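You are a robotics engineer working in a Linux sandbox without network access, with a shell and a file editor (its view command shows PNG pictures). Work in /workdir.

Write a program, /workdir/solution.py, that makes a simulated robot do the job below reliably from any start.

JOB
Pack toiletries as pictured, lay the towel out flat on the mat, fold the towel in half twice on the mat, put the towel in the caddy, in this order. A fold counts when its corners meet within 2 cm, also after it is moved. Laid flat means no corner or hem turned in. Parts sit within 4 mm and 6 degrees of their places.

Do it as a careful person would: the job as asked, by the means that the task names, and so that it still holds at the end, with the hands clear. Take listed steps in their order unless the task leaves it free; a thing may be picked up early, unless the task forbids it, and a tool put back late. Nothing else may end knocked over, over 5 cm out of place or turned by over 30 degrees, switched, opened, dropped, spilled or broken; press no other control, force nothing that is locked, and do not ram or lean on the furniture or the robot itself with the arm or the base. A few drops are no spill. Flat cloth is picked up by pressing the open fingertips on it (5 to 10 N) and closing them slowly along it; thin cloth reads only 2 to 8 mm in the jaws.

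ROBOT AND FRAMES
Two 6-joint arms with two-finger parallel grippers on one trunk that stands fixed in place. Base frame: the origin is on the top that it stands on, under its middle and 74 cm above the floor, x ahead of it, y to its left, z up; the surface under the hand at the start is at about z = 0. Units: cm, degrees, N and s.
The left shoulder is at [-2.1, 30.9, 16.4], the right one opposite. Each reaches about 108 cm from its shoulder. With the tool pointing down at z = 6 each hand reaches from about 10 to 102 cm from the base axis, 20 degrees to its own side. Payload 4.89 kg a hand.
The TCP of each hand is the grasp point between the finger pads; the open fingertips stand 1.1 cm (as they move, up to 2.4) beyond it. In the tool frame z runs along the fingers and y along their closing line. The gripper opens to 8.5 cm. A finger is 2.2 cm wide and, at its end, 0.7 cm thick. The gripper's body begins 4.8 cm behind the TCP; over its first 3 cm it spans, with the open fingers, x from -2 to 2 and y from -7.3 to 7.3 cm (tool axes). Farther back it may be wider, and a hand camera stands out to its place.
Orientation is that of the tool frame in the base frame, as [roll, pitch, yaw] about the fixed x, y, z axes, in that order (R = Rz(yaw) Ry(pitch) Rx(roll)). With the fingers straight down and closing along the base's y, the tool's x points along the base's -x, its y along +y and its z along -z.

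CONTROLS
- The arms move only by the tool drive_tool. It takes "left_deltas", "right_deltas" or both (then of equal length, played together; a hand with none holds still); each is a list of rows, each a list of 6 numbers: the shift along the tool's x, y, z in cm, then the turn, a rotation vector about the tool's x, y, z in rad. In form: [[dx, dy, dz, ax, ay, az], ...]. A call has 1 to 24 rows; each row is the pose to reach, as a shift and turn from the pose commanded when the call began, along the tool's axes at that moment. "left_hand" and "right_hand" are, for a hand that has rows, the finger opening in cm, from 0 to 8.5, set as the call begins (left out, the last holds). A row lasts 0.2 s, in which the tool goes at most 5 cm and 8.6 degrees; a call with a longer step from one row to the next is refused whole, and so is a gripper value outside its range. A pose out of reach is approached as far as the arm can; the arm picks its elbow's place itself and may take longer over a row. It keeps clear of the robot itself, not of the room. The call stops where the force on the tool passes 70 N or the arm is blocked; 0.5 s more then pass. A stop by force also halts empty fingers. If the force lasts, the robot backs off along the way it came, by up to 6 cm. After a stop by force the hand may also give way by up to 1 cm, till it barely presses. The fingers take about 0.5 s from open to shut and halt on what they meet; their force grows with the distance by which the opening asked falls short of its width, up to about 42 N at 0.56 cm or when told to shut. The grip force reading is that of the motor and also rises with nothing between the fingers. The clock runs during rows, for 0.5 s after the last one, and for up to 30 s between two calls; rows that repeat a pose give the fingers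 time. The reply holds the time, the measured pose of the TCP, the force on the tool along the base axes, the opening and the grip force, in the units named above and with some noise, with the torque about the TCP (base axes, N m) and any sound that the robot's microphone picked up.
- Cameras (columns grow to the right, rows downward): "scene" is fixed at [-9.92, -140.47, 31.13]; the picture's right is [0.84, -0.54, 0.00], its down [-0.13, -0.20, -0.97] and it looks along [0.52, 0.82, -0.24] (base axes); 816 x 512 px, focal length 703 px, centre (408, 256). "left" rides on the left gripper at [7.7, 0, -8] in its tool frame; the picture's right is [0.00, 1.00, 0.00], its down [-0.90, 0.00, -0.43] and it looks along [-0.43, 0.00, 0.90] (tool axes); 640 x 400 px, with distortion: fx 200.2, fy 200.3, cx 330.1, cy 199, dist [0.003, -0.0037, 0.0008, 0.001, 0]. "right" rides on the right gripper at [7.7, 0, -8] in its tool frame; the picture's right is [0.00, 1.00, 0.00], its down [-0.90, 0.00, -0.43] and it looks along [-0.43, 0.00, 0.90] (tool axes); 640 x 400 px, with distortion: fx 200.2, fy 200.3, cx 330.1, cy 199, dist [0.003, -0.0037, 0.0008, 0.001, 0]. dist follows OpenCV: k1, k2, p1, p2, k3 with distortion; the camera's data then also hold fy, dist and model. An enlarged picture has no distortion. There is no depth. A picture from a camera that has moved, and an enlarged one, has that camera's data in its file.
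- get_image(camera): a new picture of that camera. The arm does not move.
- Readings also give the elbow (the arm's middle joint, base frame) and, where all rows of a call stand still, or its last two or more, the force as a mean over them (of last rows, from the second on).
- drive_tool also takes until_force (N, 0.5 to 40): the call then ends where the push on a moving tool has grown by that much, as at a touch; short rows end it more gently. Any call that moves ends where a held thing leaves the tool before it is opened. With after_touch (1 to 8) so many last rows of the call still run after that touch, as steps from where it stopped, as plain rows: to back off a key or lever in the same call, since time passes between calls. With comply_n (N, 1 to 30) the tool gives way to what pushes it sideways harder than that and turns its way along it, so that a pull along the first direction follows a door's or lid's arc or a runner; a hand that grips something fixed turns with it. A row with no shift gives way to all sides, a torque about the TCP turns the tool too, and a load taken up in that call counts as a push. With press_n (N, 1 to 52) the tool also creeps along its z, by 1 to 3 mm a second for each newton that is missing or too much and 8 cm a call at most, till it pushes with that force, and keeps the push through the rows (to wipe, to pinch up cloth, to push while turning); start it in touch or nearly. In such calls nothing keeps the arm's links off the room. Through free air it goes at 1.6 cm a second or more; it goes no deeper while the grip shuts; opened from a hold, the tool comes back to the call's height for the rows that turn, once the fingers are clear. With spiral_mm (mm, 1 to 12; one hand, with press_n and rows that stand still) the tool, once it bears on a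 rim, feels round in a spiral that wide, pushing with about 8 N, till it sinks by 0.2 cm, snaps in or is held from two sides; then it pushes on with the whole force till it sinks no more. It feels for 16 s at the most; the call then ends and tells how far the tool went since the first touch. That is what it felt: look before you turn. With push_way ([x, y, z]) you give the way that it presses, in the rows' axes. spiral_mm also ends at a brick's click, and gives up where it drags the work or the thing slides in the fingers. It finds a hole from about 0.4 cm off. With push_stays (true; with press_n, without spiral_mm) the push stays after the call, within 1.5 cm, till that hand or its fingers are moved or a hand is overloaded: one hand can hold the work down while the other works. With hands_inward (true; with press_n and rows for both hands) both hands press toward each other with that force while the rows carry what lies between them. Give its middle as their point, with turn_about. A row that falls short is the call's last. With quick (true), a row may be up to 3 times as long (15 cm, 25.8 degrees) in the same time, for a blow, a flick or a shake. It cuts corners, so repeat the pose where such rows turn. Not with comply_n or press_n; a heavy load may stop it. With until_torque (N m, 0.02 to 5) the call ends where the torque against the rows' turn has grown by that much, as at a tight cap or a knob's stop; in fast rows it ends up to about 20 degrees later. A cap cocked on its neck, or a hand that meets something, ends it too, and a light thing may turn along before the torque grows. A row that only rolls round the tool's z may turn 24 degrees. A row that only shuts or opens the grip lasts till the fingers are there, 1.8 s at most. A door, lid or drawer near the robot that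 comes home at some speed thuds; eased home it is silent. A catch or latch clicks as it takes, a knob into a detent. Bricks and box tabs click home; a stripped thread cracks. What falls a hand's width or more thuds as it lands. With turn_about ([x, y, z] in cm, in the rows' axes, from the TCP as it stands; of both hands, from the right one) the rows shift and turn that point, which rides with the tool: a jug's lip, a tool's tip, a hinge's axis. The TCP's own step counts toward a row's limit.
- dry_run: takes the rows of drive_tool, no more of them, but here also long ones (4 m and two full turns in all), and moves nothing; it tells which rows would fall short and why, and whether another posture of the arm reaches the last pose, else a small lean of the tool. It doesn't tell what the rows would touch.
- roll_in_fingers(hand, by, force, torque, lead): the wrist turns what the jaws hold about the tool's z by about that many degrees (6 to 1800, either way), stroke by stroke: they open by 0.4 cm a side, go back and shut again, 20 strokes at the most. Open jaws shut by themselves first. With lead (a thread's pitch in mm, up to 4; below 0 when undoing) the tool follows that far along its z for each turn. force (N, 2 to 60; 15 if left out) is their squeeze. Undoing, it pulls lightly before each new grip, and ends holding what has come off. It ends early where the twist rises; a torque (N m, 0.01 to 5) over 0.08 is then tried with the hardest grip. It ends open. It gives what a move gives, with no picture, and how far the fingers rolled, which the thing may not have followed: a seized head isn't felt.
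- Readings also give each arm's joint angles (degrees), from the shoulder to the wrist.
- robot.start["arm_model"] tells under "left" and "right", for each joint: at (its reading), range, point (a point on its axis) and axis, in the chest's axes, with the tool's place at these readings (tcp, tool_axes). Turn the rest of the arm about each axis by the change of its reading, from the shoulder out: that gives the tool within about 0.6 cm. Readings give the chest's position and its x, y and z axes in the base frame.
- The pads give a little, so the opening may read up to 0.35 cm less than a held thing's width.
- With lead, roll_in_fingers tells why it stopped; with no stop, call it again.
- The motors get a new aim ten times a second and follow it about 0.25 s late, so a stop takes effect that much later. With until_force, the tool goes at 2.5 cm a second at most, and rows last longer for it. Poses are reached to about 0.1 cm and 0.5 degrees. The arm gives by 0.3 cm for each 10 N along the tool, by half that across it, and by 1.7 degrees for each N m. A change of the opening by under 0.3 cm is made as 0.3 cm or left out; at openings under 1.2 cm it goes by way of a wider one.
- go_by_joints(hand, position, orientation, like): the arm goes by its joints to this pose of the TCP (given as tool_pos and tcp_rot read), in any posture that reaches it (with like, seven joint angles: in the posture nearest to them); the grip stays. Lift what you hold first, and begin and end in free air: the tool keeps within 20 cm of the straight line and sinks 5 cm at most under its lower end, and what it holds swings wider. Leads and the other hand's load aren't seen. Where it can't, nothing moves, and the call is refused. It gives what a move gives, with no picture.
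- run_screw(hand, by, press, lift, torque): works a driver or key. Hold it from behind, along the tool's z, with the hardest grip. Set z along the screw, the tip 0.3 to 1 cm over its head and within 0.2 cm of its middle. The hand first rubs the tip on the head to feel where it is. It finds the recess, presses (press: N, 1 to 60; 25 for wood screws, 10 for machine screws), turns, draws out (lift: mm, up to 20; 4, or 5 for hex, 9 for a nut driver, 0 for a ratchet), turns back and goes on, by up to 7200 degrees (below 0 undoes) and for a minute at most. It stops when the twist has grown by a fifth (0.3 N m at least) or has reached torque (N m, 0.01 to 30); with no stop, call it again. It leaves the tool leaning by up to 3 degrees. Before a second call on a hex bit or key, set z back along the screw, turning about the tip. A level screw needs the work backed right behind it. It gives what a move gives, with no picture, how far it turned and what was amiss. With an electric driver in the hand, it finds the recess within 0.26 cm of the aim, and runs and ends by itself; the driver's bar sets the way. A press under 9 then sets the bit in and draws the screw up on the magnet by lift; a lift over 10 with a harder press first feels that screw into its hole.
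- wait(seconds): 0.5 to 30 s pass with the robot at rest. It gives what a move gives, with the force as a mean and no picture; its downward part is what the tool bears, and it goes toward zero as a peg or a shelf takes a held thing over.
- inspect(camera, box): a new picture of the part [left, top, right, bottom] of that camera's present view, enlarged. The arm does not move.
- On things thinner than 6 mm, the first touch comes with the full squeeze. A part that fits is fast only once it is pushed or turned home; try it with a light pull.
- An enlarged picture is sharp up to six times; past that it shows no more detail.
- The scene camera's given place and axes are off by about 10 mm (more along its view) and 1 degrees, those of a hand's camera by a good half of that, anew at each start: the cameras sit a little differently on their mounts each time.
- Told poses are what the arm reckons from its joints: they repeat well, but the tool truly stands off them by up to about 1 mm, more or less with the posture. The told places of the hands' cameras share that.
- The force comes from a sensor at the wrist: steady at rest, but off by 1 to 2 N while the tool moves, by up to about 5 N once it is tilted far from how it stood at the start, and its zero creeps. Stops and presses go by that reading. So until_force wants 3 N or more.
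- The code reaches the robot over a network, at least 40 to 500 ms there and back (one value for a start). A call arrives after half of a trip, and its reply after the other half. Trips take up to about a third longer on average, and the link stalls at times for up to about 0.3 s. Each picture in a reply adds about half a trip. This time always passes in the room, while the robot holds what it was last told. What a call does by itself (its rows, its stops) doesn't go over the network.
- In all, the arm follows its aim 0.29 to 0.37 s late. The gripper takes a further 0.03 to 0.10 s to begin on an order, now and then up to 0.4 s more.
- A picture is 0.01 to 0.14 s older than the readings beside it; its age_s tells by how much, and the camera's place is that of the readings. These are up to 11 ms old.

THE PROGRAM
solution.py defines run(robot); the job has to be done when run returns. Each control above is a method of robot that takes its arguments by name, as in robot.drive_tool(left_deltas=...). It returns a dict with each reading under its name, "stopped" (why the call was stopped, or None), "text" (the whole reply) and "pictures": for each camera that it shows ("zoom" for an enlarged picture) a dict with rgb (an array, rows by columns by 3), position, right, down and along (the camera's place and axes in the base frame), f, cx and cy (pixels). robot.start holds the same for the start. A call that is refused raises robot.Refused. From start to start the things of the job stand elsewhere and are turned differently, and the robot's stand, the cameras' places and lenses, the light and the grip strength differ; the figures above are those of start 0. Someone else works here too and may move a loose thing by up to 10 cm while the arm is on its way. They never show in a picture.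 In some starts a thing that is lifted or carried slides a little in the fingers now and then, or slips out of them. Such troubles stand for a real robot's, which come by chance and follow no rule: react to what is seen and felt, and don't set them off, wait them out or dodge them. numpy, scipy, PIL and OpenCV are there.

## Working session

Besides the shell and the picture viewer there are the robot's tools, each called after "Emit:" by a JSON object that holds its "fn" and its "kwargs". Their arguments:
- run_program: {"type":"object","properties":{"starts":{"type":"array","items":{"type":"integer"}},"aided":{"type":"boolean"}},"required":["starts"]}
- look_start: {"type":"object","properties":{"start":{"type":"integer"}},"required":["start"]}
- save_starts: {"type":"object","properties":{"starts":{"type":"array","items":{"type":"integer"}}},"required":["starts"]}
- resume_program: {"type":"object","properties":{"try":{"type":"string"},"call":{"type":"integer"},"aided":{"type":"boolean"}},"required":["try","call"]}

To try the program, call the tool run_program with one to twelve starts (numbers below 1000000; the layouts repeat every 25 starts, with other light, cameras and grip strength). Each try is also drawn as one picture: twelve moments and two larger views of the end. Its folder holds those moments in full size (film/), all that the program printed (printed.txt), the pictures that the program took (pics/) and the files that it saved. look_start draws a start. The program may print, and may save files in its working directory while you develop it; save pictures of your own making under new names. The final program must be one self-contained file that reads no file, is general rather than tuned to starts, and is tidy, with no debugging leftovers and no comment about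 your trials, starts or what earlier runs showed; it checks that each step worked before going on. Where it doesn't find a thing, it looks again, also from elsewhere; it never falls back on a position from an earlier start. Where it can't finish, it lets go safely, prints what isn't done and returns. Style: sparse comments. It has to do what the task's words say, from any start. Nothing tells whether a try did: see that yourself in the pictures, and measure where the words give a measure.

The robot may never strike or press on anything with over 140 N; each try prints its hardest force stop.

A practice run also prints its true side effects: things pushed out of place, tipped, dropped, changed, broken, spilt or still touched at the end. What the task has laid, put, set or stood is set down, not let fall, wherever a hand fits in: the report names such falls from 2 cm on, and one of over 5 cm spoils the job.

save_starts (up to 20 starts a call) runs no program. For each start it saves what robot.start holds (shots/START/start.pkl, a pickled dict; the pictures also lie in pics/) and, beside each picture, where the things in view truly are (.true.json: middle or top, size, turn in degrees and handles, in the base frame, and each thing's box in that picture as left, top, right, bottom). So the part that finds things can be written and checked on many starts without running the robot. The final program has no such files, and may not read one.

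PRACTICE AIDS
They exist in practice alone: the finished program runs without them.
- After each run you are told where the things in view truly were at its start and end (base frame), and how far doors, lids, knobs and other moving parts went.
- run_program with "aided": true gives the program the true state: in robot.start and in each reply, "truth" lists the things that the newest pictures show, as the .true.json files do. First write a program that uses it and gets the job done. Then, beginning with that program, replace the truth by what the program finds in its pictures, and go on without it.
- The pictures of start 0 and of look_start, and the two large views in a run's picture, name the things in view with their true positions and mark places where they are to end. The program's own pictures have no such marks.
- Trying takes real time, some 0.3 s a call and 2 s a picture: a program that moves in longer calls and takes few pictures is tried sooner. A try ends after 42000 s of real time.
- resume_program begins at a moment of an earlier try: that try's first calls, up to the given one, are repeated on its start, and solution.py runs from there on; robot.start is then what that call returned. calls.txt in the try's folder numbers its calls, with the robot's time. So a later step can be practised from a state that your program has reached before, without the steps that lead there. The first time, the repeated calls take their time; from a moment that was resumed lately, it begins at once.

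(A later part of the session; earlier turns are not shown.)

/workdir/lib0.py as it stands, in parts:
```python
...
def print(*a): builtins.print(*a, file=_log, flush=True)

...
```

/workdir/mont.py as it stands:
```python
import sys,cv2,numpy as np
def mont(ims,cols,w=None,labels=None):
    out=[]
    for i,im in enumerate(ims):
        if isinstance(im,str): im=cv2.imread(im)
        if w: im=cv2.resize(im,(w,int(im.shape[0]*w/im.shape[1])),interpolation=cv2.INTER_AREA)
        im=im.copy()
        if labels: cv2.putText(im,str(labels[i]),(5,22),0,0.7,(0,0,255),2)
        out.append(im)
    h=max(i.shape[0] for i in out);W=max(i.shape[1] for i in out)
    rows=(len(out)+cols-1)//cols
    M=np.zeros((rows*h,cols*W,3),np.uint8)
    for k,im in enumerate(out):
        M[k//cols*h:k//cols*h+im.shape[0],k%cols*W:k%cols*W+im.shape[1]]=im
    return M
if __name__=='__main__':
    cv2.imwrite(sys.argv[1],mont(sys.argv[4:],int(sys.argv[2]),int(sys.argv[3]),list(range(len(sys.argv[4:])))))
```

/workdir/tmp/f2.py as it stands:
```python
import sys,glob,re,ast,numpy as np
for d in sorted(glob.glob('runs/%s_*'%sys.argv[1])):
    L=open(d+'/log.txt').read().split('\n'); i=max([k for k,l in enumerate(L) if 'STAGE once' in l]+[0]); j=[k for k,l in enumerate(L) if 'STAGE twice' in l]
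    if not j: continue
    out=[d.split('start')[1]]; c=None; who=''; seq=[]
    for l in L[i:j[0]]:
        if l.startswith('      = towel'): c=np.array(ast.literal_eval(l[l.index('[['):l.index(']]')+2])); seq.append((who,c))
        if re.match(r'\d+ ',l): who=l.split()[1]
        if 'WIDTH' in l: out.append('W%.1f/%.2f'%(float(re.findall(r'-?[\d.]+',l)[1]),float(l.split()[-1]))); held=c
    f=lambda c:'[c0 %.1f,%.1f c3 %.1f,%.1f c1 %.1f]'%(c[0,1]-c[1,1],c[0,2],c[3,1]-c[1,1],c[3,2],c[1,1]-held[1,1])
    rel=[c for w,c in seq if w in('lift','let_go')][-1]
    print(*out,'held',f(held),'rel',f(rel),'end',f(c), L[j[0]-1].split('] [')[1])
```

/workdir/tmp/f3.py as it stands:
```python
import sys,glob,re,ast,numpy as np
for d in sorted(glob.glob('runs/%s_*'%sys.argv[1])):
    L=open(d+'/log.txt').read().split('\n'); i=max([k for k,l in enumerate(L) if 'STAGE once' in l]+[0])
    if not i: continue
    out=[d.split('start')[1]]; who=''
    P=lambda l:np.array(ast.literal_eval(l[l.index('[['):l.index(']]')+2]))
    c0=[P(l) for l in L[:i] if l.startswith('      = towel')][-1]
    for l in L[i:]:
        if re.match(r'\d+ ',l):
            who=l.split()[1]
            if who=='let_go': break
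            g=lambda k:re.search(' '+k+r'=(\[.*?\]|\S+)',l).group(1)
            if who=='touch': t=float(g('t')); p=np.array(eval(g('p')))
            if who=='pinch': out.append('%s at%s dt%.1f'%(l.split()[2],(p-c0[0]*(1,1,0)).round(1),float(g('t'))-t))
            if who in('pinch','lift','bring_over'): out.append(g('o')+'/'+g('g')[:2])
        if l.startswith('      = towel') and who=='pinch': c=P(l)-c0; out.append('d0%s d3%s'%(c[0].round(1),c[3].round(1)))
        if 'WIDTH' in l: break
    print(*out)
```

Emit:
{"fn": "run_program", "kwargs": {"starts": [30,33,38,42,44,46,54,48,41,32,37,45], "aided": true}}

```text
start 30: the program ran to its end; ended at 163 s after 76 calls; force stops 0; side effects: none; picture: runs/095_start30/film.png
truly, at the start (base frame, cm): caddy middle [36.5, -41.8, 1.6], turned -90.0 degrees; soap dish middle [31.5, -18.5, 1.3], turned -90.0 degrees; pink soap middle [40.0, -18.5, 1.6], turned -85.0 degrees; travel shampoo middle [46.0, -26.6, 5.1], turned 0.0 degrees; soap dish lid middle [48.3, -18.5, 1.5], turned -90.0 degrees; shampoo cap middle [35.0, -26.6, 1.3], turned 90.0 degrees; towel middle [32.9, 29.8, 0.4], its own corners [[20.6, 53.6, 0.5], [17.4, 9.7, 0.5], [44.8, 6.7, 0.4], [47.3, 49.8, 0.4]], 100% lying open; mat top [38.5, 17.0, 0.2], turned -90.0 degrees; caddy leaflet middle [64.7, -31.9, 13.3], turned -90.0 degrees; mosquito trap middle [47.0, 54.5, 6.8], turned -90.0 degrees; white toiletry tray middle [40.0, -21.0, 0.6], turned -90.0 degrees
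truly, at the end (base frame, cm): caddy middle [36.5, -41.8, 1.6], turned -90.0 degrees; soap dish middle [31.5, -18.5, 1.3], turned -90.0 degrees; pink soap middle [40.0, -18.5, 1.6], turned -85.0 degrees; travel shampoo middle [46.0, -26.6, 5.1], turned 0.0 degrees; soap dish lid middle [48.3, -18.5, 1.5], turned -90.0 degrees; shampoo cap middle [35.0, -26.6, 1.3], turned 90.0 degrees; towel middle [36.0, 8.3, 1.4], its own corners [[30.1, -2.5, 2.1], [30.1, -1.6, 0.4], [29.5, -1.9, 1.1], [30.7, -3.4, 1.3]], 27% lying open; mat top [38.5, 17.0, 0.2], turned -90.0 degrees; caddy top [31.8, -41.8, 0.4], turned -90.0 degrees; caddy leaflet middle [64.7, -31.9, 13.3], turned -90.0 degrees; white toiletry tray middle [40.0, -21.0, 0.6], turned -90.0 degrees; mosquito trap middle [47.0, 54.5, 6.8], turned -90.0 degrees

start 33: the program ran to its end; ended at 166 s after 76 calls; force stops 0; side effects: none; picture: runs/095_start33/film.png
truly, at the start (base frame, cm): caddy middle [31.1, -61.9, 1.6], turned -94.0 degrees; soap dish middle [31.5, -38.5, 1.3], turned -90.0 degrees; pink soap middle [40.0, -38.5, 1.6], turned -85.0 degrees; travel shampoo middle [46.0, -46.6, 5.1], turned 0.0 degrees; soap dish lid middle [48.3, -38.5, 1.5], turned -90.0 degrees; shampoo cap middle [35.0, -46.6, 1.3], turned 90.0 degrees; towel middle [37.8, 10.8, 0.5], its own corners [[23.0, 33.2, 1.0], [25.0, -10.7, 0.4], [52.3, -10.6, 0.4], [48.9, 29.9, 1.5]], 99% lying open; mat top [38.5, -3.0, 0.2], turned -90.0 degrees; caddy top [26.4, -61.5, 0.4], turned -94.0 degrees; white toiletry tray middle [40.0, -41.0, 0.6], turned -90.0 degrees; caddy leaflet middle [64.6, -52.0, 13.3], turned -90.0 degrees
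truly, at the end (base frame, cm): caddy middle [31.1, -61.9, 1.6], turned -94.0 degrees; soap dish middle [31.5, -38.5, 1.3], turned -90.0 degrees; pink soap middle [40.0, -38.5, 1.6], turned -85.0 degrees; travel shampoo middle [46.0, -46.6, 5.1], turned 0.0 degrees; soap dish lid middle [48.3, -38.5, 1.5], turned -90.0 degrees; shampoo cap middle [35.0, -46.6, 1.3], turned 90.0 degrees; towel middle [36.3, -11.3, 1.4], its own corners [[31.4, -22.5, 2.3], [30.5, -21.6, 0.5], [30.5, -21.7, 1.2], [32.3, -23.5, 1.6]], 27% lying open; mat top [38.5, -3.0, 0.2], turned -90.0 degrees; caddy top [26.4, -61.5, 0.4], turned -94.0 degrees; emergency lantern middle [47.3, 46.4, 7.5], turned -90.0 degrees; wifi router middle [48.1, 57.8, 7.3], turned -90.0 degrees; mosquito trap middle [47.0, 34.5, 6.8], turned -90.0 degrees; green lead middle [32.0, 43.8, 0.2]; green small plug middle [34.2, 58.5, 0.5], turned 0.0 degrees; green wide plug middle [29.8, 58.7, 0.5], turned 0.0 degrees; yellow lead middle [22.5, 40.3, 0.2]

start 38: the program ran to its end; ended at 217 s after 96 calls; force stops 0; side effects: none; picture: runs/095_start38/film.png
truly, at the start (base frame, cm): caddy middle [34.4, -92.1, 1.6], turned -85.0 degrees; soap dish middle [31.5, -68.5, 1.3], turned -90.0 degrees; pink soap middle [40.0, -68.5, 1.6], turned -85.0 degrees; travel shampoo middle [46.0, -76.6, 5.1], turned 0.0 degrees; soap dish lid middle [48.3, -68.5, 1.5], turned -90.0 degrees; shampoo cap middle [35.0, -76.6, 1.3], turned 90.0 degrees; towel middle [31.7, -20.2, 0.4], its own corners [[19.1, 2.9, 0.6], [17.1, -41.0, 0.4], [44.6, -42.6, 0.4], [45.1, 0.7, 0.1]], 100% lying open; mat top [38.5, -33.0, 0.2], turned -90.0 degrees; caddy top [29.7, -92.5, 0.4], turned -85.0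 degrees; mosquito trap middle [47.0, 4.6, 6.9], turned -89.0 degrees; emergency lantern middle [47.3, 16.4, 7.5], turned -90.0 degrees; white toiletry tray middle [40.0, -71.0, 0.6], turned -90.0 degrees; green lead middle [32.0, 13.8, 0.2]; wifi router middle [48.1, 27.8, 7.3], turned -90.0 degrees; yellow lead middle [22.5, 10.3, 0.2]; green small plug middle [34.2, 28.5, 0.5], turned 0.0 degrees
truly, at the end (base frame, cm): caddy middle [34.4, -92.1, 1.6], turned -85.0 degrees; soap dish middle [31.5, -68.5, 1.3], turned -90.0 degrees; pink soap middle [40.0, -68.5, 1.6], turned -85.0 degrees; travel shampoo middle [46.0, -76.6, 5.1], turned 0.0 degrees; soap dish lid middle [48.3, -68.5, 1.5], turned -90.0 degrees; shampoo cap middle [35.0, -76.6, 1.3], turned 90.0 degrees; towel middle [35.4, -39.4, 1.4], its own corners [[28.5, -48.7, 2.0], [29.4, -49.9, 0.5], [29.6, -50.6, 1.1], [30.6, -50.7, 1.6]], 28% lying open; mat top [38.5, -33.0, 0.2], turned -90.0 degrees; caddy top [29.7, -92.5, 0.4], turned -85.0 degrees; charging chart middle [63.9, 39.0, 18.7], turned -90.0 degrees; wifi router middle [48.1, 27.8, 7.3], turned -90.0 degrees; green small plug middle [34.2, 28.5, 0.5], turned 0.0 degrees; green wide plug middle [29.8, 28.7, 0.5], turned 0.0 degrees; yellow small plug middle [24.7, 24.2, 0.6], turned 0.0 degrees; emergency lantern middle [47.3, 16.4, 7.5], turned -90.0 degrees; mosquito trap middle [47.0, 4.4, 6.8], turned -89.0 degrees

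start 42: the program ran to its end; ended at 184 s after 82 calls; force stops 0; side effects: none; picture: runs/095_start42/film.png
truly, at the start (base frame, cm): caddy middle [34.6, -91.5, 1.6], turned -93.0 degrees; soap dish middle [31.5, -68.5, 1.3], turned -90.0 degrees; pink soap middle [40.0, -68.5, 1.6], turned -85.0 degrees; travel shampoo middle [46.0, -76.6, 5.1], turned 0.0 degrees; soap dish lid middle [48.3, -68.5, 1.5], turned -90.0 degrees; shampoo cap middle [35.0, -76.6, 1.3], turned 90.0 degrees; towel middle [33.9, -18.8, 0.4], its own corners [[19.5, 3.6, 0.7], [20.9, -40.5, 0.4], [48.5, -40.1, 0.4], [45.4, 1.9, 1.4]], 100% lying open; mat top [38.5, -33.0, 0.2], turned -90.0 degrees; caddy top [29.9, -91.3, 0.4], turned -93.0 degrees; mosquito trap middle [46.2, 6.6, 6.8], turned -98.0 degrees; white toiletry tray middle [40.0, -71.0, 0.6], turned -90.0 degrees; emergency lantern middle [47.3, 16.4, 7.5], turned -90.0 degrees; green lead middle [32.0, 13.8, 0.2]; yellow lead middle [22.5, 10.3, 0.2]; caddy leaflet middle [64.6, -82.0, 13.3], turned -90.0 degrees; wifi router middle [48.1, 27.8, 7.3], turned -90.0 degrees
truly, at the end (base frame, cm): caddy middle [34.6, -91.5, 1.6], turned -93.0 degrees; soap dish middle [31.5, -68.5, 1.3], turned -90.0 degrees; pink soap middle [40.0, -68.5, 1.6], turned -85.0 degrees; travel shampoo middle [46.0, -76.6, 5.1], turned 0.0 degrees; soap dish lid middle [48.3, -68.5, 1.5], turned -90.0 degrees; shampoo cap middle [35.0, -76.6, 1.3], turned 90.0 degrees; towel middle [32.6, -41.4, 1.4], its own corners [[25.1, -50.8, 2.3], [26.1, -51.3, 0.4], [24.4, -50.7, 1.1], [26.0, -52.3, 1.9]], 27% lying open; mat top [38.5, -33.0, 0.2], turned -90.0 degrees; caddy top [29.9, -91.3, 0.4], turned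 -93.0 degrees; charging chart middle [63.9, 39.0, 18.7], turned -90.0 degrees; battery pack middle [47.1, 61.2, 6.9], turned -90.0 degrees; wifi router middle [48.1, 27.8, 7.3], turned -90.0 degrees; green small plug middle [34.2, 28.5, 0.5], turned 0.0 degrees; green wide plug middle [29.8, 28.7, 0.5], turned 0.0 degrees; yellow small plug middle [24.7, 24.2, 0.6], turned 0.0 degrees; emergency lantern middle [47.3, 16.4, 7.5], turned -90.0 degrees

start 44: the program ran to its end; ended at 174 s after 80 calls; force stops 0; side effects: none; picture: runs/095_start44/film.png
truly, at the start (base frame, cm): caddy middle [36.5, -37.1, 1.6], turned -92.0 degrees; soap dish middle [22.2, -14.2, 1.3], turned -87.0 degrees; pink soap middle [30.7, -13.8, 1.6], turned -82.0 degrees; travel shampoo middle [37.1, -21.6, 5.1], turned 3.0 degrees; soap dish lid middle [39.0, -13.4, 1.5], turned -87.0 degrees; shampoo cap middle [26.1, -22.1, 1.3], turned 93.0 degrees; towel middle [37.0, 34.7, 0.5], its own corners [[17.9, 53.5, 0.3], [27.9, 11.3, 0.4], [54.9, 16.2, 0.4], [44.6, 54.8, 2.0]], 100% lying open; mat top [38.5, 22.0, 0.2], turned -90.0 degrees; caddy top [31.8, -36.9, 0.4], turned -92.0 degrees; caddy leaflet middle [64.6, -27.0, 13.3], turned -90.0 degrees; white toiletry tray middle [30.8, -16.3, 0.6], turned -87.0 degrees
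truly, at the end (base frame, cm): caddy middle [36.5, -37.1, 1.6], turned -92.0 degrees; soap dish middle [22.2, -14.2, 1.3], turned -87.0 degrees; pink soap middle [30.7, -13.8, 1.6], turned -82.0 degrees; travel shampoo middle [37.1, -21.6, 5.1], turned 3.0 degrees; soap dish lid middle [39.0, -13.4, 1.5], turned -87.0 degrees; shampoo cap middle [26.1, -22.1, 1.3], turned 93.0 degrees; towel middle [36.0, 13.6, 1.4], its own corners [[31.4, 2.3, 2.5], [30.4, 3.2, 0.5], [30.0, 3.0, 1.2], [32.3, 1.3, 1.8]], 27% lying open; mat top [38.5, 22.0, 0.2], turned -90.0 degrees; caddy top [31.8, -36.9, 0.4], turned -92.0 degrees; caddy leaflet middle [64.6, -27.0, 13.3], turned -90.0 degrees; mosquito trap middle [47.0, 59.5, 6.8], turned -90.0 degrees; white toiletry tray middle [30.8, -16.3, 0.6], turned -87.0 degrees

start 46: the program ran to its end; ended at 191 s after 79 calls; force stops 0; side effects: none; picture: runs/095_start46/film.png
truly, at the start (base frame, cm): caddy middle [31.5, -92.5, 1.6], turned -88.0 degrees; soap dish middle [28.0, -69.1, 1.3], turned -87.0 degrees; pink soap middle [36.5, -68.7, 1.6], turned -82.0 degrees; travel shampoo middle [42.9, -76.5, 5.1], turned 3.0 degrees; soap dish lid middle [44.8, -68.3, 1.5], turned -87.0 degrees; shampoo cap middle [31.9, -77.0, 1.3], turned 93.0 degrees; towel middle [33.7, -21.5, 0.4], its own corners [[20.0, 1.6, 0.7], [19.4, -42.5, 0.4], [46.9, -44.0, 0.4], [47.5, -0.2, 0.7]], 100% lying open; mat top [38.5, -33.0, 0.2], turned -90.0 degrees; caddy top [26.8, -92.7, 0.4], turned -88.0 degrees; mosquito trap middle [47.0, 4.5, 6.8], turned -90.0 degrees; emergency lantern middle [47.3, 16.4, 7.5], turned -90.0 degrees; green lead middle [32.0, 13.8, 0.2]; wifi router middle [48.1, 27.8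, 7.3], turned -90.0 degrees; yellow lead middle [22.5, 10.3, 0.2]; white toiletry tray middle [36.7, -71.2, 0.6], turned -87.0 degrees; green small plug middle [34.2, 28.5, 0.5], turned 0.0 degrees
truly, at the end (base frame, cm): caddy middle [31.5, -92.5, 1.6], turned -88.0 degrees; soap dish middle [28.0, -69.1, 1.3], turned -87.0 degrees; pink soap middle [36.5, -68.7, 1.6], turned -82.0 degrees; travel shampoo middle [42.9, -76.5, 5.1], turned 3.0 degrees; soap dish lid middle [44.8, -68.3, 1.5], turned -87.0 degrees; shampoo cap middle [31.9, -77.0, 1.3], turned 93.0 degrees; towel middle [36.0, -41.3, 1.4], its own corners [[29.8, -51.6, 2.1], [30.1, -51.6, 0.4], [30.0, -52.1, 1.0], [30.3, -52.6, 1.5]], 27% lying open; mat top [38.5, -33.0, 0.2], turned -90.0 degrees; caddy top [26.8, -92.7, 0.4], turned -88.0 degrees; charging chart middle [63.9, 39.0, 18.7], turned -90.0 degrees; wifi router middle [48.1, 27.8, 7.3], turned -90.0 degrees; green small plug middle [34.2, 28.5, 0.5], turned 0.0 degrees; green wide plug middle [29.8, 28.7, 0.5], turned 0.0 degrees; yellow small plug middle [24.7, 24.2, 0.6], turned 0.0 degrees; emergency lantern middle [47.3, 16.4, 7.5], turned -90.0 degrees; mosquito trap middle [47.0, 4.5, 6.8], turned -90.0 degrees

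start 54: the program ran to its end; ended at 174 s after 78 calls; force stops 0; side effects: none; picture: runs/095_start54/film.png
truly, at the start (base frame, cm): caddy middle [35.3, -51.2, 1.6], turned -92.0 degrees; soap dish middle [31.5, -28.5, 1.3], turned -90.0 degrees; pink soap middle [40.0, -28.5, 1.6], turned -85.0 degrees; travel shampoo middle [46.0, -36.6, 5.1], turned 0.0 degrees; soap dish lid middle [48.3, -28.5, 1.5], turned -90.0 degrees; shampoo cap middle [35.0, -36.6, 1.3], turned 90.0 degrees; towel middle [33.2, 20.2, 0.4], its own corners [[20.4, 43.8, 0.5], [18.2, -0.3, 0.4], [45.7, -2.5, 0.4], [47.0, 40.6, 0.1]], 100% lying open; mat top [38.5, 7.0, 0.2], turned -90.0 degrees; caddy top [30.6, -51.0, 0.4], turned -92.0 degrees; caddy leaflet middle [64.6, -42.0, 13.3], turned -90.0 degrees; white toiletry tray middle [40.0, -31.0, 0.6], turned -90.0 degrees
truly, at the end (base frame, cm): caddy middle [35.3, -51.2, 1.6], turned -92.0 degrees; soap dish middle [31.5, -28.5, 1.3], turned -90.0 degrees; pink soap middle [40.0, -28.5, 1.6], turned -85.0 degrees; travel shampoo middle [46.0, -36.6, 5.1], turned 0.0 degrees; soap dish lid middle [48.3, -28.5, 1.5], turned -90.0 degrees; shampoo cap middle [35.0, -36.6, 1.3], turned 90.0 degrees; towel middle [35.3, -1.1, 1.4], its own corners [[28.6, -11.4, 2.1], [29.3, -10.9, 0.4], [28.6, -11.4, 1.0], [29.2, -12.3, 1.3]], 27% lying open; mat top [38.5, 7.0, 0.2], turned -90.0 degrees; caddy top [30.6, -51.0, 0.4], turned -92.0 degrees; caddy leaflet middle [64.6, -42.0, 13.3], turned -90.0 degrees; white toiletry tray middle [40.0, -31.0, 0.6], turned -90.0 degrees; mosquito trap middle [46.8, 44.5, 6.8], turned -91.0 degrees

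start 48: the program ran to its end; ended at 200 s after 90 calls; force stops 0; side effects: none; picture: runs/095_start48/film.png
truly, at the start (base frame, cm): caddy middle [36.0, -43.1, 1.6], turned -91.0 degrees; soap dish middle [31.5, -18.5, 1.3], turned -90.0 degrees; pink soap middle [40.0, -18.5, 1.6], turned -85.0 degrees; travel shampoo middle [46.0, -26.6, 5.1], turned 0.0 degrees; soap dish lid middle [48.3, -18.5, 1.5], turned -90.0 degrees; shampoo cap middle [35.0, -26.6, 1.3], turned 90.0 degrees; towel middle [33.6, 29.6, 0.4], its own corners [[16.9, 50.5, 0.4], [22.3, 6.8, 0.4], [49.8, 9.3, 0.4], [43.9, 52.7, 0.1]], 100% lying open; mat top [38.5, 17.0, 0.2], turned -90.0 degrees; caddy top [31.3, -43.0, 0.4], turned -91.0 degrees; caddy leaflet middle [64.6, -32.0, 13.3], turned -90.0 degrees; white toiletry tray middle [40.0, -21.0, 0.6], turned -90.0 degrees
truly, at the end (base frame, cm): caddy middle [36.0, -43.1, 1.6], turned -91.0 degrees; soap dish middle [31.5, -18.5, 1.3], turned -90.0 degrees; pink soap middle [40.0, -18.5, 1.6], turned -85.0 degrees; travel shampoo middle [46.0, -26.6, 5.1], turned 0.0 degrees; soap dish lid middle [48.3, -18.5, 1.5], turned -90.0 degrees; shampoo cap middle [35.0, -26.6, 1.3], turned 90.0 degrees; towel middle [35.7, 8.6, 1.3], its own corners [[29.4, -1.2, 2.2], [29.7, -1.7, 0.4], [29.7, -2.3, 1.0], [29.6, -2.2, 1.6]], 27% lying open; mat top [38.5, 17.0, 0.2], turned -90.0 degrees; caddy top [31.3, -43.0, 0.4], turned -91.0 degrees; caddy leaflet middle [64.6, -32.0, 13.3], turned -90.0 degrees; white toiletry tray middle [40.0, -21.0, 0.6], turned -90.0 degrees; mosquito trap middle [46.7, 53.8, 6.8], turned -85.0 degrees

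start 41: the program ran to its end; ended at 183 s after 78 calls; force stops 0; side effects: none; picture: runs/095_start41/film.png
truly, at the start (base frame, cm): caddy middle [36.0, -41.6, 1.6], turned -90.0 degrees; soap dish middle [31.5, -18.5, 1.3], turned -90.0 degrees; pink soap middle [40.0, -18.5, 1.6], turned -85.0 degrees; travel shampoo middle [46.0, -26.6, 5.1], turned 0.0 degrees; soap dish lid middle [48.3, -18.5, 1.5], turned -90.0 degrees; shampoo cap middle [35.0, -26.6, 1.3], turned 90.0 degrees; towel middle [38.4, 29.2, 0.4], its own corners [[26.7, 53.2, 0.3], [22.6, 9.3, 0.4], [50.0, 5.8, 0.4], [53.2, 49.7, 0.9]], 100% lying open; mat top [38.5, 17.0, 0.2], turned -90.0 degrees; caddy top [31.3, -41.6, 0.4], turned -90.0 degrees; caddy leaflet middle [64.6, -32.0, 13.3], turned -90.0 degrees; white toiletry tray middle [40.0, -21.0, 0.6], turned -90.0 degrees
truly, at the end (base frame, cm): caddy middle [36.0, -41.6, 1.6], turned -90.0 degrees; soap dish middle [31.5, -18.5, 1.3], turned -90.0 degrees; pink soap middle [40.0, -18.5, 1.6], turned -85.0 degrees; travel shampoo middle [46.0, -26.6, 5.1], turned 0.0 degrees; soap dish lid middle [48.3, -18.5, 1.5], turned -90.0 degrees; shampoo cap middle [35.0, -26.6, 1.3], turned 90.0 degrees; towel middle [35.9, 8.8, 1.4], its own corners [[30.1, -2.1, 2.0], [29.6, -1.0, 0.4], [29.3, -1.2, 1.1], [30.9, -2.9, 1.2]], 27% lying open; mat top [38.5, 17.0, 0.2], turned -90.0 degrees; caddy top [31.3, -41.6, 0.4], turned -90.0 degrees; caddy leaflet middle [64.6, -32.0, 13.3], turned -90.0 degrees; white toiletry tray middle [40.0, -21.0, 0.6], turned -90.0 degrees; mosquito trap middle [47.0, 54.5, 6.8], turned -90.0 degrees

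start 32: the program ran to its end; ended at 175 s after 78 calls; force stops 0; side effects: none; picture: runs/095_start32/film.png
truly, at the start (base frame, cm): caddy middle [36.3, -43.5, 1.6], turned -89.0 degrees; soap dish middle [28.3, -19.2, 1.3], turned -95.0 degrees; pink soap middle [36.8, -19.9, 1.6], turned -90.0 degrees; travel shampoo middle [42.1, -28.5, 5.1], turned -5.0 degrees; soap dish lid middle [45.1, -20.6, 1.5], turned -95.0 degrees; shampoo cap middle [31.1, -27.6, 1.3], turned 85.0 degrees; towel middle [36.8, 28.9, 0.4], its own corners [[23.5, 52.1, 1.0], [22.3, 8.1, 0.4], [49.8, 6.4, 0.4], [50.6, 49.8, 0.5]], 100% lying open; mat top [38.5, 17.0, 0.2], turned -90.0 degrees; caddy top [31.6, -43.6, 0.4], turned -89.0 degrees; caddy leaflet middle [64.6, -32.0, 13.3], turned -90.0 degrees; white toiletry tray middle [36.6, -22.4, 0.6], turned -95.0 degrees
truly, at the end (base frame, cm): caddy middle [36.3, -43.5, 1.6], turned -89.0 degrees; soap dish middle [28.3, -19.2, 1.3], turned -95.0 degrees; pink soap middle [36.8, -19.9, 1.6], turned -90.0 degrees; travel shampoo middle [42.1, -28.5, 5.1], turned -5.0 degrees; soap dish lid middle [45.1, -20.6, 1.5], turned -95.0 degrees; shampoo cap middle [31.1, -27.6, 1.3], turned 85.0 degrees; towel middle [35.9, 8.5, 1.4], its own corners [[30.0, -1.8, 2.9], [30.0, -1.4, 0.4], [29.8, -2.1, 1.0], [30.0, -3.0, 1.5]], 27% lying open; mat top [38.5, 17.0, 0.2], turned -90.0 degrees; caddy top [31.6, -43.6, 0.4], turned -89.0 degrees; caddy leaflet middle [64.6, -32.0, 13.3], turned -90.0 degrees; white toiletry tray middle [36.6, -22.4, 0.6], turned -95.0 degrees; mosquito trap middle [47.0, 54.5, 6.8], turned -90.0 degrees

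start 37: the program ran to its end; ended at 215 s after 90 calls; force stops 0; side effects: none; picture: runs/095_start37/film.png
truly, at the start (base frame, cm): caddy middle [36.4, -41.8, 1.6], turned -87.0 degrees; soap dish middle [30.2, -18.6, 1.3], turned -90.0 degrees; pink soap middle [38.7, -18.6, 1.6], turned -85.0 degrees; travel shampoo middle [44.7, -26.7, 5.1], turned 0.0 degrees; soap dish lid middle [47.0, -18.6, 1.5], turned -90.0 degrees; shampoo cap middle [33.7, -26.7, 1.3], turned 90.0 degrees; towel middle [33.6, 30.9, 0.4], its own corners [[20.7, 54.5, 0.3], [18.6, 10.4, 0.4], [46.0, 8.0, 0.4], [47.7, 51.7, 0.2]], 100% lying open; mat top [38.5, 17.0, 0.2], turned -90.0 degrees; caddy leaflet middle [64.6, -32.0, 13.3], turned -90.0 degrees; white toiletry tray middle [38.7, -21.1, 0.6], turned -90.0 degrees
truly, at the end (base frame, cm): caddy middle [36.4, -41.8, 1.6], turned -87.0 degrees; soap dish middle [30.2, -18.6, 1.3], turned -90.0 degrees; pink soap middle [38.7, -18.6, 1.6], turned -85.0 degrees; travel shampoo middle [44.7, -26.7, 5.1], turned 0.0 degrees; soap dish lid middle [47.0, -18.6, 1.5], turned -90.0 degrees; shampoo cap middle [33.7, -26.7, 1.3], turned 90.0 degrees; towel middle [35.7, 9.3, 1.4], its own corners [[29.2, -0.7, 2.1], [29.8, -1.0, 0.4], [29.9, -1.8, 1.0], [29.6, -1.6, 1.5]], 28% lying open; mat top [38.5, 17.0, 0.2], turned -90.0 degrees; caddy top [31.7, -42.0, 0.4], turned -87.0 degrees; caddy leaflet middle [64.6, -32.0, 13.3], turned -90.0 degrees; white toiletry tray middle [38.7, -21.1, 0.6], turned -90.0 degrees; mosquito trap middle [46.2, 55.3, 6.8], turned -93.0 degrees

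start 45: the program ran to its end; ended at 190 s after 79 calls; force stops 0; side effects: none; picture: runs/095_start45/film.png
truly, at the start (base frame, cm): caddy middle [26.9, -92.2, 1.6], turned -95.0 degrees; soap dish middle [31.5, -68.5, 1.3], turned -90.0 degrees; pink soap middle [40.0, -68.5, 1.6], turned -85.0 degrees; travel shampoo middle [46.0, -76.6, 5.1], turned 0.0 degrees; soap dish lid middle [48.3, -68.5, 1.5], turned -90.0 degrees; shampoo cap middle [35.0, -76.6, 1.3], turned 90.0 degrees; towel middle [32.4, -21.6, 0.4], its own corners [[18.9, 1.6, 0.6], [17.9, -42.5, 0.4], [45.4, -44.2, 0.4], [46.3, -0.2, 0.3]], 100% lying open; mat top [38.5, -33.0, 0.2], turned -90.0 degrees; caddy top [22.2, -91.8, 0.4], turned -95.0 degrees; mosquito trap middle [47.0, 4.5, 6.8], turned -90.0 degrees; emergency lantern middle [47.3, 16.4, 7.5], turned -90.0 degrees; green lead middle [32.0, 13.8, 0.2]; wifi router middle [48.1, 27.8, 7.3], turned -90.0 degrees; yellow lead middle [22.5, 10.3, 0.2]; green small plug middle [34.2, 28.5, 0.5], turned 0.0 degrees; white toiletry tray middle [40.0, -71.0, 0.6], turned -90.0 degrees
truly, at the end (base frame, cm): caddy middle [26.9, -92.2, 1.6], turned -95.0 degrees; soap dish middle [31.5, -68.5, 1.3], turned -90.0 degrees; pink soap middle [40.0, -68.5, 1.6], turned -85.0 degrees; travel shampoo middle [46.0, -76.6, 5.1], turned 0.0 degrees; soap dish lid middle [48.3, -68.5, 1.5], turned -90.0 degrees; shampoo cap middle [35.0, -76.6, 1.3], turned 90.0 degrees; towel middle [35.7, -41.5, 1.4], its own corners [[29.5, -51.9, 2.2], [29.8, -51.6, 0.4], [29.6, -52.2, 1.0], [30.1, -52.9, 1.4]], 28% lying open; mat top [38.5, -33.0, 0.2], turned -90.0 degrees; caddy top [22.2, -91.8, 0.4], turned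 -95.0 degrees; charging chart middle [63.9, 39.0, 18.7], turned -90.0 degrees; wifi router middle [48.1, 27.8, 7.3], turned -90.0 degrees; green small plug middle [34.2, 28.5, 0.5], turned 0.0 degrees; green wide plug middle [29.8, 28.7, 0.5], turned 0.0 degrees; yellow small plug middle [24.7, 24.2, 0.6], turned 0.0 degrees; emergency lantern middle [47.3, 16.4, 7.5], turned -90.0 degrees; yellow wide plug middle [20.3, 24.2, 0.5], turned 0.0 degrees
```

```bash
cd /workdir && python3 tmp/f3.py 095; python3 tmp/f2.py 095; python3 s2.py 095
```

```text
30 l at[ 6.9 -4.8  3.1] dt2.0 0.95/38 d0[ 1.8  0.8 -0.1] d3[ 2.7  1.2 -0.1] 0.95/38 0.95/38
32 l at[ 7.  -4.8  3. ] dt2.1 0.8/23 d0[ 1.5  0.1 -0.1] d3[1.8 1.  0.2] 0.7/20 0.67/20
33 r at[ 7.3 -4.4  3.1] dt2.1 0.81/32 d0[1.5 0.6 0. ] d3[2.3 1.2 0. ] 0.81/32 0.81/32
37 l at[ 6.9 -5.   3.1] dt2.4 0.84/25 d0[2.1 0.1 0.5] d3[2.  0.7 0.1] 0.79/25 0.79/25
38 r at[ 7.1 -4.4  3. ] dt2.2 0.86/27 d0[2.  0.7 0. ] d3[ 1.3 -0.2  0.5] 0.74/24 0.7/24
41 l at[ 6.9 -5.   3. ] dt2.4 0.76/27 d0[1.8 0.7 0. ] d3[ 3.   1.2 -0.3] 0.76/26 0.76/26
42 r at[ 6.5 -5.5  3.1] dt2.2 0.9/27 d0[1.8 0.7 0. ] d3[1.6 0.6 0. ] 0.83/26 0.83/27
44 l at[ 7.3 -4.4  3. ] dt2.3 0.84/23 d0[1.4 0.2 0. ] d3[1.7 0.6 0. ] 0.84/22 0.84/22
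45 r at[ 6.9 -4.8  3.1] dt2.2 0.83/22 d0[ 1.4  0.2 -0.1] d3[ 2.   1.  -0.1] 0.79/22 0.79/21
46 r at[ 6.9 -4.8  3. ] dt2.2 0.84/20 d0[ 1.4  0.3 -0.1] d3[2.1 1.  0. ] 0.8/20 0.8/20
48 l at[ 6.9 -4.8  3. ] dt2.2 1.12/23 d0[ 1.3 -0.1 -0.1] d3[ 1.2  0.3 -0.3] 1.0/19 0.88/18
54 l at[ 6.8 -5.1  3. ] dt2.2 0.87/19 d0[1.6 0.4 0. ] d3[2.4 1.  0.3] 0.84/18 0.84/17
30 W9.7/0.00 held [c0 13.4,2.7 c3 13.4,3.3 c1 0.0] rel [c0 -0.9,2.1 c3 -1.8,1.3 c1 0.0] end [c0 -0.9,2.1 c3 -1.8,1.3 c1 0.0] 20.83 21.2 
32 W9.1/0.00 W9.6/0.00 held [c0 12.9,2.7 c3 12.7,5.3 c1 0.0] rel [c0 13.3,2.8 c3 12.3,3.8 c1 0.0] end [c0 -0.4,2.9 c3 -1.6,1.5 c1 0.0] 21.3  21.04
33 W9.7/0.00 held [c0 13.1,2.7 c3 13.4,2.9 c1 0.0] rel [c0 9.6,3.6 c3 8.2,5.2 c1 0.0] end [c0 -0.9,2.3 c3 -1.9,1.6 c1 0.0] 21.36 20.91
37 W10.7/0.00 W9.6/0.00 held [c0 13.5,3.9 c3 12.4,6.8 c1 0.0] rel [c0 0.3,2.1 c3 -0.6,1.5 c1 0.0] end [c0 0.3,2.1 c3 -0.6,1.5 c1 0.0] 20.86 20.51
38 W10.3/0.00 W9.6/0.00 held [c0 13.6,4.1 c3 11.4,6.1 c1 0.0] rel [c0 13.1,3.9 c3 10.1,4.7 c1 0.0] end [c0 1.2,2.0 c3 -0.8,1.6 c1 0.0] 20.6  20.83
41 W9.2/0.00 W9.6/0.00 held [c0 13.6,2.7 c3 13.7,4.8 c1 0.0] rel [c0 10.7,3.2 c3 8.8,5.2 c1 0.0] end [c0 -1.1,2.0 c3 -1.9,1.2 c1 0.0] 21.4  21.27
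42 W10.1/0.00 W9.6/0.00 held [c0 14.1,2.9 c3 14.3,4.2 c1 0.0] rel [c0 11.3,3.1 c3 10.6,3.8 c1 0.0] end [c0 0.5,2.3 c3 -1.0,1.9 c1 0.0] 20.66 20.79
44 W9.9/0.00 W9.5/0.00 held [c0 12.0,2.7 c3 11.7,3.3 c1 0.0] rel [c0 8.8,3.5 c3 7.9,4.4 c1 0.0] end [c0 -0.9,2.5 c3 -1.9,1.8 c1 0.0] 21.57 20.84
45 W9.1/0.00 W9.6/0.00 held [c0 12.7,3.1 c3 12.9,5.0 c1 0.0] rel [c0 -0.3,2.2 c3 -1.3,1.4 c1 0.0] end [c0 -0.3,2.2 c3 -1.3,1.4 c1 0.0] 20.81 20.8 
46 W9.1/0.00 W9.6/0.00 held [c0 12.8,3.1 c3 13.1,5.1 c1 0.0] rel [c0 -0.1,2.1 c3 -1.0,1.5 c1 0.0] end [c0 -0.1,2.1 c3 -1.0,1.5 c1 0.0] 20.98 20.68
48 W10.9/0.00 W9.5/0.00 held [c0 13.0,3.1 c3 12.6,5.7 c1 0.0] rel [c0 0.5,2.2 c3 -0.5,1.6 c1 0.0] end [c0 0.5,2.2 c3 -0.5,1.6 c1 0.0] 22.2  20.74
54 W9.3/0.00 W9.6/0.00 held [c0 13.2,3.0 c3 13.1,4.8 c1 0.0] rel [c0 -0.5,2.1 c3 -1.4,1.3 c1 0.0] end [c0 -0.5,2.1 c3 -1.4,1.3 c1 0.0] 21.03 21.08
30: f f p0.4 p0.4 @58 once (-0.3 -0.8)(-0.6 -0.3) p0.95 @75 twice (0.0 -0.9)(-0.6 -0.3)(0.6 -1.8) =1.9 t3.6
32: f f p0.38 p0.45 @58 once (-0.3 -1.3)(-0.2 -0.7) p0.8 @77 twice (0.0 -0.4)(-0.2 -0.7)(0.0 -1.6) =1.6 t3.3
33: f f p0.39 p0.59 @58 once (0.1 -0.7)(-0.1 -0.1) p0.81 @75 twice (0.9 -0.9)(0.0 -0.1)(1.8 -1.9) =2.6 t3.5
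37: f f p0.6 p0.43 @55 once (-0.5 -1.5)(0.1 -0.8) p0.6 SB@66:give_back @70 once (-0.5 -1.4)(0.0 -0.8) p0.84 @89 twice (-0.6 0.3)(0.1 -0.8)(-0.2 -0.6) =1.3 t3.3
38: f f p0.59 p0.47 @59 once (-0.1 -1.4)(0.2 -0.8) p0.62 SB@72:give_back @76 once (1.6 -1.2)(0.1 -0.7) p0.86 @95 twice (-0.9 1.2)(0.2 -0.7)(1.2 -0.8) =2.9 t3.7
41: f f p0.46 p0.61 @58 once (-0.2 -1.1)(-0.4 -0.2) p0.76 @77 twice (0.5 -1.1)(-0.3 -0.2)(1.3 -1.9) =2.3 t3.5
42: f f p0.45 p0.48 @62 once (0.1 -0.5)(-1.7 0.6) p0.9 @81 twice (-1.0 0.5)(-1.7 0.6)(-0.1 -1.0) =2.3 t4.5
44: f f p0.6 p0.48 @60 once (0.2 -0.9)(-0.3 -0.2) p0.84 @79 twice (1.0 -0.9)(-0.4 -0.2)(1.9 -1.9) =2.9 t3.4
45: f f p0.5 p0.61 @59 once (-0.3 -1.1)(-0.2 -0.6) p0.83 @78 twice (-0.3 -0.3)(-0.2 -0.6)(0.3 -1.3) =1.3 t3.4
46: f f p0.68 p0.68 @59 once (-0.4 -1.1)(-0.2 -0.5) p0.84 @78 twice (-0.3 -0.1)(-0.1 -0.5)(0.2 -1.0) =1.0 t3.3
48: f f p0.44 p0.48 @55 once (-0.1 -1.4)(0.0 -0.5) p0.64 SB@66:give_back @70 once (-0.5 -1.1)(0.0 -0.5) p1.12 @89 twice (-0.3 0.5)(0.0 -0.6)(-0.1 -0.5) =1.1 t3.4
54: f f p0.64 p0.67 @58 once (-0.2 -1.1)(-0.7 -0.4) p0.87 @77 twice (-0.7 -0.5)(-0.7 -0.5)(-0.1 -1.4) =1.4 t3.6
```

```bash
cd /workdir; cat > tmp/f4.py <<'EOF'
import sys,glob,re,ast,numpy as np
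P=lambda l:np.array(ast.literal_eval(l[l.index('[['):l.index(']]')+2]))
ang=lambda v:np.degrees(np.arctan2(v[1],v[0]))
for r in sys.argv[1:]:
  for d in sorted(glob.glob('runs/%s_*'%r)):
    S={}; k=None
    for l in open(d+'/log.txt'):
        if l.startswith('      = towel'): c=P(l)
        if '# sides' in l: yaw=float(l.replace(']',' ').split()[-1])
        m=re.search('STAGE (flat|once|twice)',l)
        if m: S[m.group(1)]=(c,yaw)
    if 'twice' not in S: continue
    (f,y0),(o,y1),(t,y2)=S['flat'],S['once'],S['twice']
    print(r,d.split('start')[1],'flat near %.1f far %.1f L %.1f R %.1f fr %.1f'%(ang(f[0]-f[1])-90,ang(f[3]-f[2])-90,ang(f[3]-f[0]),ang(f[2]-f[1]),y0),'| once near %.1f len %.1f top %.1f fr %.1f'%(ang(o[0]-o[1])-90,np.linalg.norm(o[0]-o[1]),np.linalg.norm(o[3]-o[2]),y1),(o[3]-o[0])[:2].round(1),'| twice',(t[0]-t[1])[:2].round(1),(t[3]-t[0])[:2].round(1))
EOF
python3 tmp/f4.py 095 094 077; cat see.py
```

```text
095 30 flat near -0.4 far 1.0 L -3.0 R -2.5 fr 0.5 | once near 0.9 len 44.0 top 43.5 fr 0.7 [-0.3 -0.8] | twice [ 0.  -0.9] [ 0.6 -0.9]
095 32 flat near -0.7 far 0.4 L -3.0 R -2.9 fr 0.2 | once near 0.0 len 44.0 top 43.4 fr 0.3 [-0.3 -1.3] | twice [ 0.  -0.4] [ 0.  -1.2]
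095 33 flat near -0.3 far 1.3 L -3.7 R -2.9 fr 0.4 | once near 4.0 len 43.3 top 42.7 fr 3.8 [ 0.1 -0.7] | twice [ 0.9 -0.9] [ 0.9 -1. ]
095 37 flat near -0.1 far 0.4 L -1.1 R -0.2 fr -0.1 | once near -0.4 len 43.6 top 43.0 fr -0.2 [-0.5 -1.4] | twice [-0.6  0.3] [ 0.4 -0.9]
095 38 flat near 0.0 far 0.3 L -0.4 R 0.2 fr -0.1 | once near 1.1 len 43.3 top 42.8 fr 1.0 [ 1.6 -1.2] | twice [-0.9  1.2] [ 2.1 -2. ]
095 41 flat near -0.6 far -0.1 L -2.6 R -0.8 fr -0.2 | once near -0.4 len 44.1 top 43.2 fr -0.5 [-0.2 -1.1] | twice [ 0.5 -1.1] [ 0.8 -0.8]
095 42 flat near 0.4 far 1.7 L -3.3 R -2.1 fr 0.7 | once near -4.0 len 43.1 top 42.2 fr -6.1 [ 0.1 -0.5] | twice [-1.   0.5] [ 0.9 -1.5]
095 44 flat near 0.9 far 2.6 L -1.7 R -1.9 fr 1.8 | once near 4.5 len 43.3 top 42.6 fr 4.4 [ 0.2 -0.9] | twice [ 1.  -0.9] [ 0.9 -1. ]
095 45 flat near 0.1 far 0.3 L -2.1 R -2.1 fr -0.1 | once near 0.5 len 44.1 top 43.6 fr 0.6 [-0.3 -1.1] | twice [-0.3 -0.3] [ 0.6 -1. ]
095 46 flat near 0.1 far 0.5 L -2.1 R -2.3 fr 0.2 | once near 0.8 len 44.1 top 43.5 fr 0.7 [-0.4 -1.1] | twice [-0.3 -0.1] [ 0.5 -0.9]
095 48 flat near -0.1 far 0.3 L -1.5 R -1.3 fr -0.1 | once near -0.9 len 43.4 top 42.8 fr -0.5 [-0.5 -1.1] | twice [-0.3  0.5] [ 0.2 -1. ]
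095 54 flat near -0.9 far -0.1 L -1.9 R 0.2 fr -0.4 | once near -0.8 len 44.1 top 43.4 fr -1.4 [-0.2 -1.1] | twice [-0.7 -0.5] [ 0.6 -0.9]
094 38 flat near 0.0 far 0.7 L -0.2 R 0.9 fr 0.1 | once near -0.4 len 44.0 top 43.0 fr -0.0 [-0.7 -2.2] | twice [ 0.5 -0.6] [ 0.3 -0.3]
094 39 flat near -1.0 far -1.2 L -2.9 R -3.8 fr -1.5 | once near -1.4 len 44.0 top 43.2 fr -1.7 [-0.5 -1.3] | twice [-0.2  0.5] [ 0.3 -1.1]
094 40 flat near 0.1 far 0.9 L -3.0 R -2.1 fr 0.2 | once near 0.9 len 44.2 top 43.7 fr 0.6 [-0.3 -1.4] | twice [0. 0.] [ 0.5 -0.8]
094 41 flat near -0.4 far 0.3 L -2.4 R -0.2 fr 0.1 | once near 0.8 len 43.7 top 42.5 fr 1.3 [-0.5 -1.9] | twice [0.4 0.1] [ 0.2 -0.9]
094 42 flat near 0.1 far 1.9 L -3.5 R -1.9 fr 0.5 | once near 1.3 len 44.0 top 43.2 fr 1.4 [ 0.1 -1.1] | twice [12.1 16.4] [-10.7 -19.2]
094 43 flat near 0.0 far 0.7 L -1.7 R 0.0 fr 0.3 | once near 0.4 len 44.1 top 43.1 fr 0.8 [-0.3 -1.8] | twice [ 0.1 -0.4] [ 0.6 -1. ]
094 44 flat near 1.1 far 2.8 L -1.7 R -1.5 fr 1.8 | once near 4.5 len 43.5 top 43.0 fr 4.4 [ 0.  -1.3] | twice [0.3 0.4] [ 0.9 -2.4]
094 45 flat near 0.0 far 0.1 L -2.3 R -2.3 fr -0.3 | once near 0.1 len 44.1 top 43.5 fr -0.4 [-0.4 -1.4] | twice [-0.2  0.5] [ 0.4 -0.7]
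094 46 flat near 0.3 far 0.8 L -1.9 R -1.9 fr 0.4 | once near 0.6 len 44.1 top 43.5 fr 0.1 [-0.3 -1.2] | twice [0.  0.6] [ 0.3 -1. ]
094 48 flat near -0.1 far 0.1 L -1.9 R -1.5 fr -0.2 | once near -0.5 len 44.1 top 43.4 fr -0.5 [-0.7 -1.7] | twice [ 0.4 -0.7] [-0.1 -0.6]
094 52 flat near -0.3 far 0.4 L -1.5 R -0.2 fr 0.1 | once near 0.0 len 44.2 top 43.3 fr -0.1 [-0.3 -1.6] | twice [0.2 0.6] [ 0.5 -0.8]
094 54 flat near -0.8 far -0.1 L -1.9 R 0.4 fr -0.3 | once near -0.6 len 44.2 top 43.7 fr -0.2 [-0.7 -1.6] | twice [ 0.5 -1.7] [-0.2 -0.8]
077 31 flat near 0.0 far 0.5 L -2.1 R -2.3 fr 0.1 | once near 0.3 len 44.1 top 43.5 fr -0.1 [-0.6 -1.3] | twice [-0.8  0.5] [ 0.2 -1.2]
077 32 flat near -0.8 far 0.3 L -3.0 R -3.1 fr 0.0 | once near -0.1 len 44.1 top 43.5 fr 0.5 [-0.5 -1.5] | twice [-0.1 -0.7] [ 0.2 -0.8]
077 33 flat near -0.1 far 1.4 L -3.7 R -2.7 fr 0.4 | once near 3.4 len 43.6 top 42.8 fr 3.3 [ 0.  -1.4] | twice [-0.1  2.6] [ 1.4 -3.3]
077 34 flat near 1.1 far 1.0 L 1.0 R -1.0 fr 1.0 | once near 1.0 len 44.1 top 43.5 fr 1.1 [-0.6 -1.4] | twice [-0.2  0.2] [ 0.1 -0.9]
077 35 flat near -0.5 far -1.4 L -2.9 R -4.3 fr -1.2 | once near -1.4 len 44.1 top 43.5 fr -1.3 [-0.7 -1.3] | twice [-0.6  0.3] [ 0.  -0.9]
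077 36 flat near 2.4 far 2.4 L 3.7 R 4.3 fr 2.7 | once near 1.7 len 44.0 top 43.3 fr 2.1 [-0.4 -1.6] | twice [ 0.3 -0.3] [ 0.4 -1.1]
077 37 flat near -0.1 far 0.4 L -1.1 R -0.2 fr -0.1 | once near 0.0 len 44.1 top 43.5 fr -0.2 [-0.5 -1.3] | twice [ 0.2 -0.5] [ 0.4 -1. ]
077 47 flat near -1.2 far 0.4 L -3.9 R -3.3 fr -0.1 | once near -0.5 len 44.1 top 43.5 fr -0.1 [-0.1 -1.3] | twice [-0.6 -0.2] [ 0.6 -1.2]
077 49 flat near 0.1 far 1.8 L -1.1 R -0.2 fr 0.7 | once near 0.0 len 44.0 top 43.6 fr 0.2 [ 0.  -1.2] | twice [-0.3 -0.2] [ 1.  -1.4]
077 54 flat near -0.1 far 0.7 L -1.3 R 1.0 fr 0.3 | once near -6.0 len 43.2 top 42.7 fr -5.4 [-1.3 -1.8] | twice [ 0.  -1.6] [-0.4 -0.4]
# see.py RUN_GLOB PATTERN [cols] [width]: montage of saved views -> tmp/m.jpg
import sys,glob,pickle,re,cv2
from mont import mont
fs=[f for f in sorted(glob.glob(f'runs/{sys.argv[1]}/w*.pkl')) if re.search(sys.argv[2],f.split('/')[-1])]
cv2.imwrite('tmp/m.jpg',mont([pickle.load(open(f,'rb'))['pic']['rgb'][...,::-1] for f in fs],int(sys.argv[3]) if len(sys.argv)>3 else 4,int(sys.argv[4]) if len(sys.argv)>4 else 480,[f.split('start')[1][:-4] for f in fs])); print(len(fs))
```

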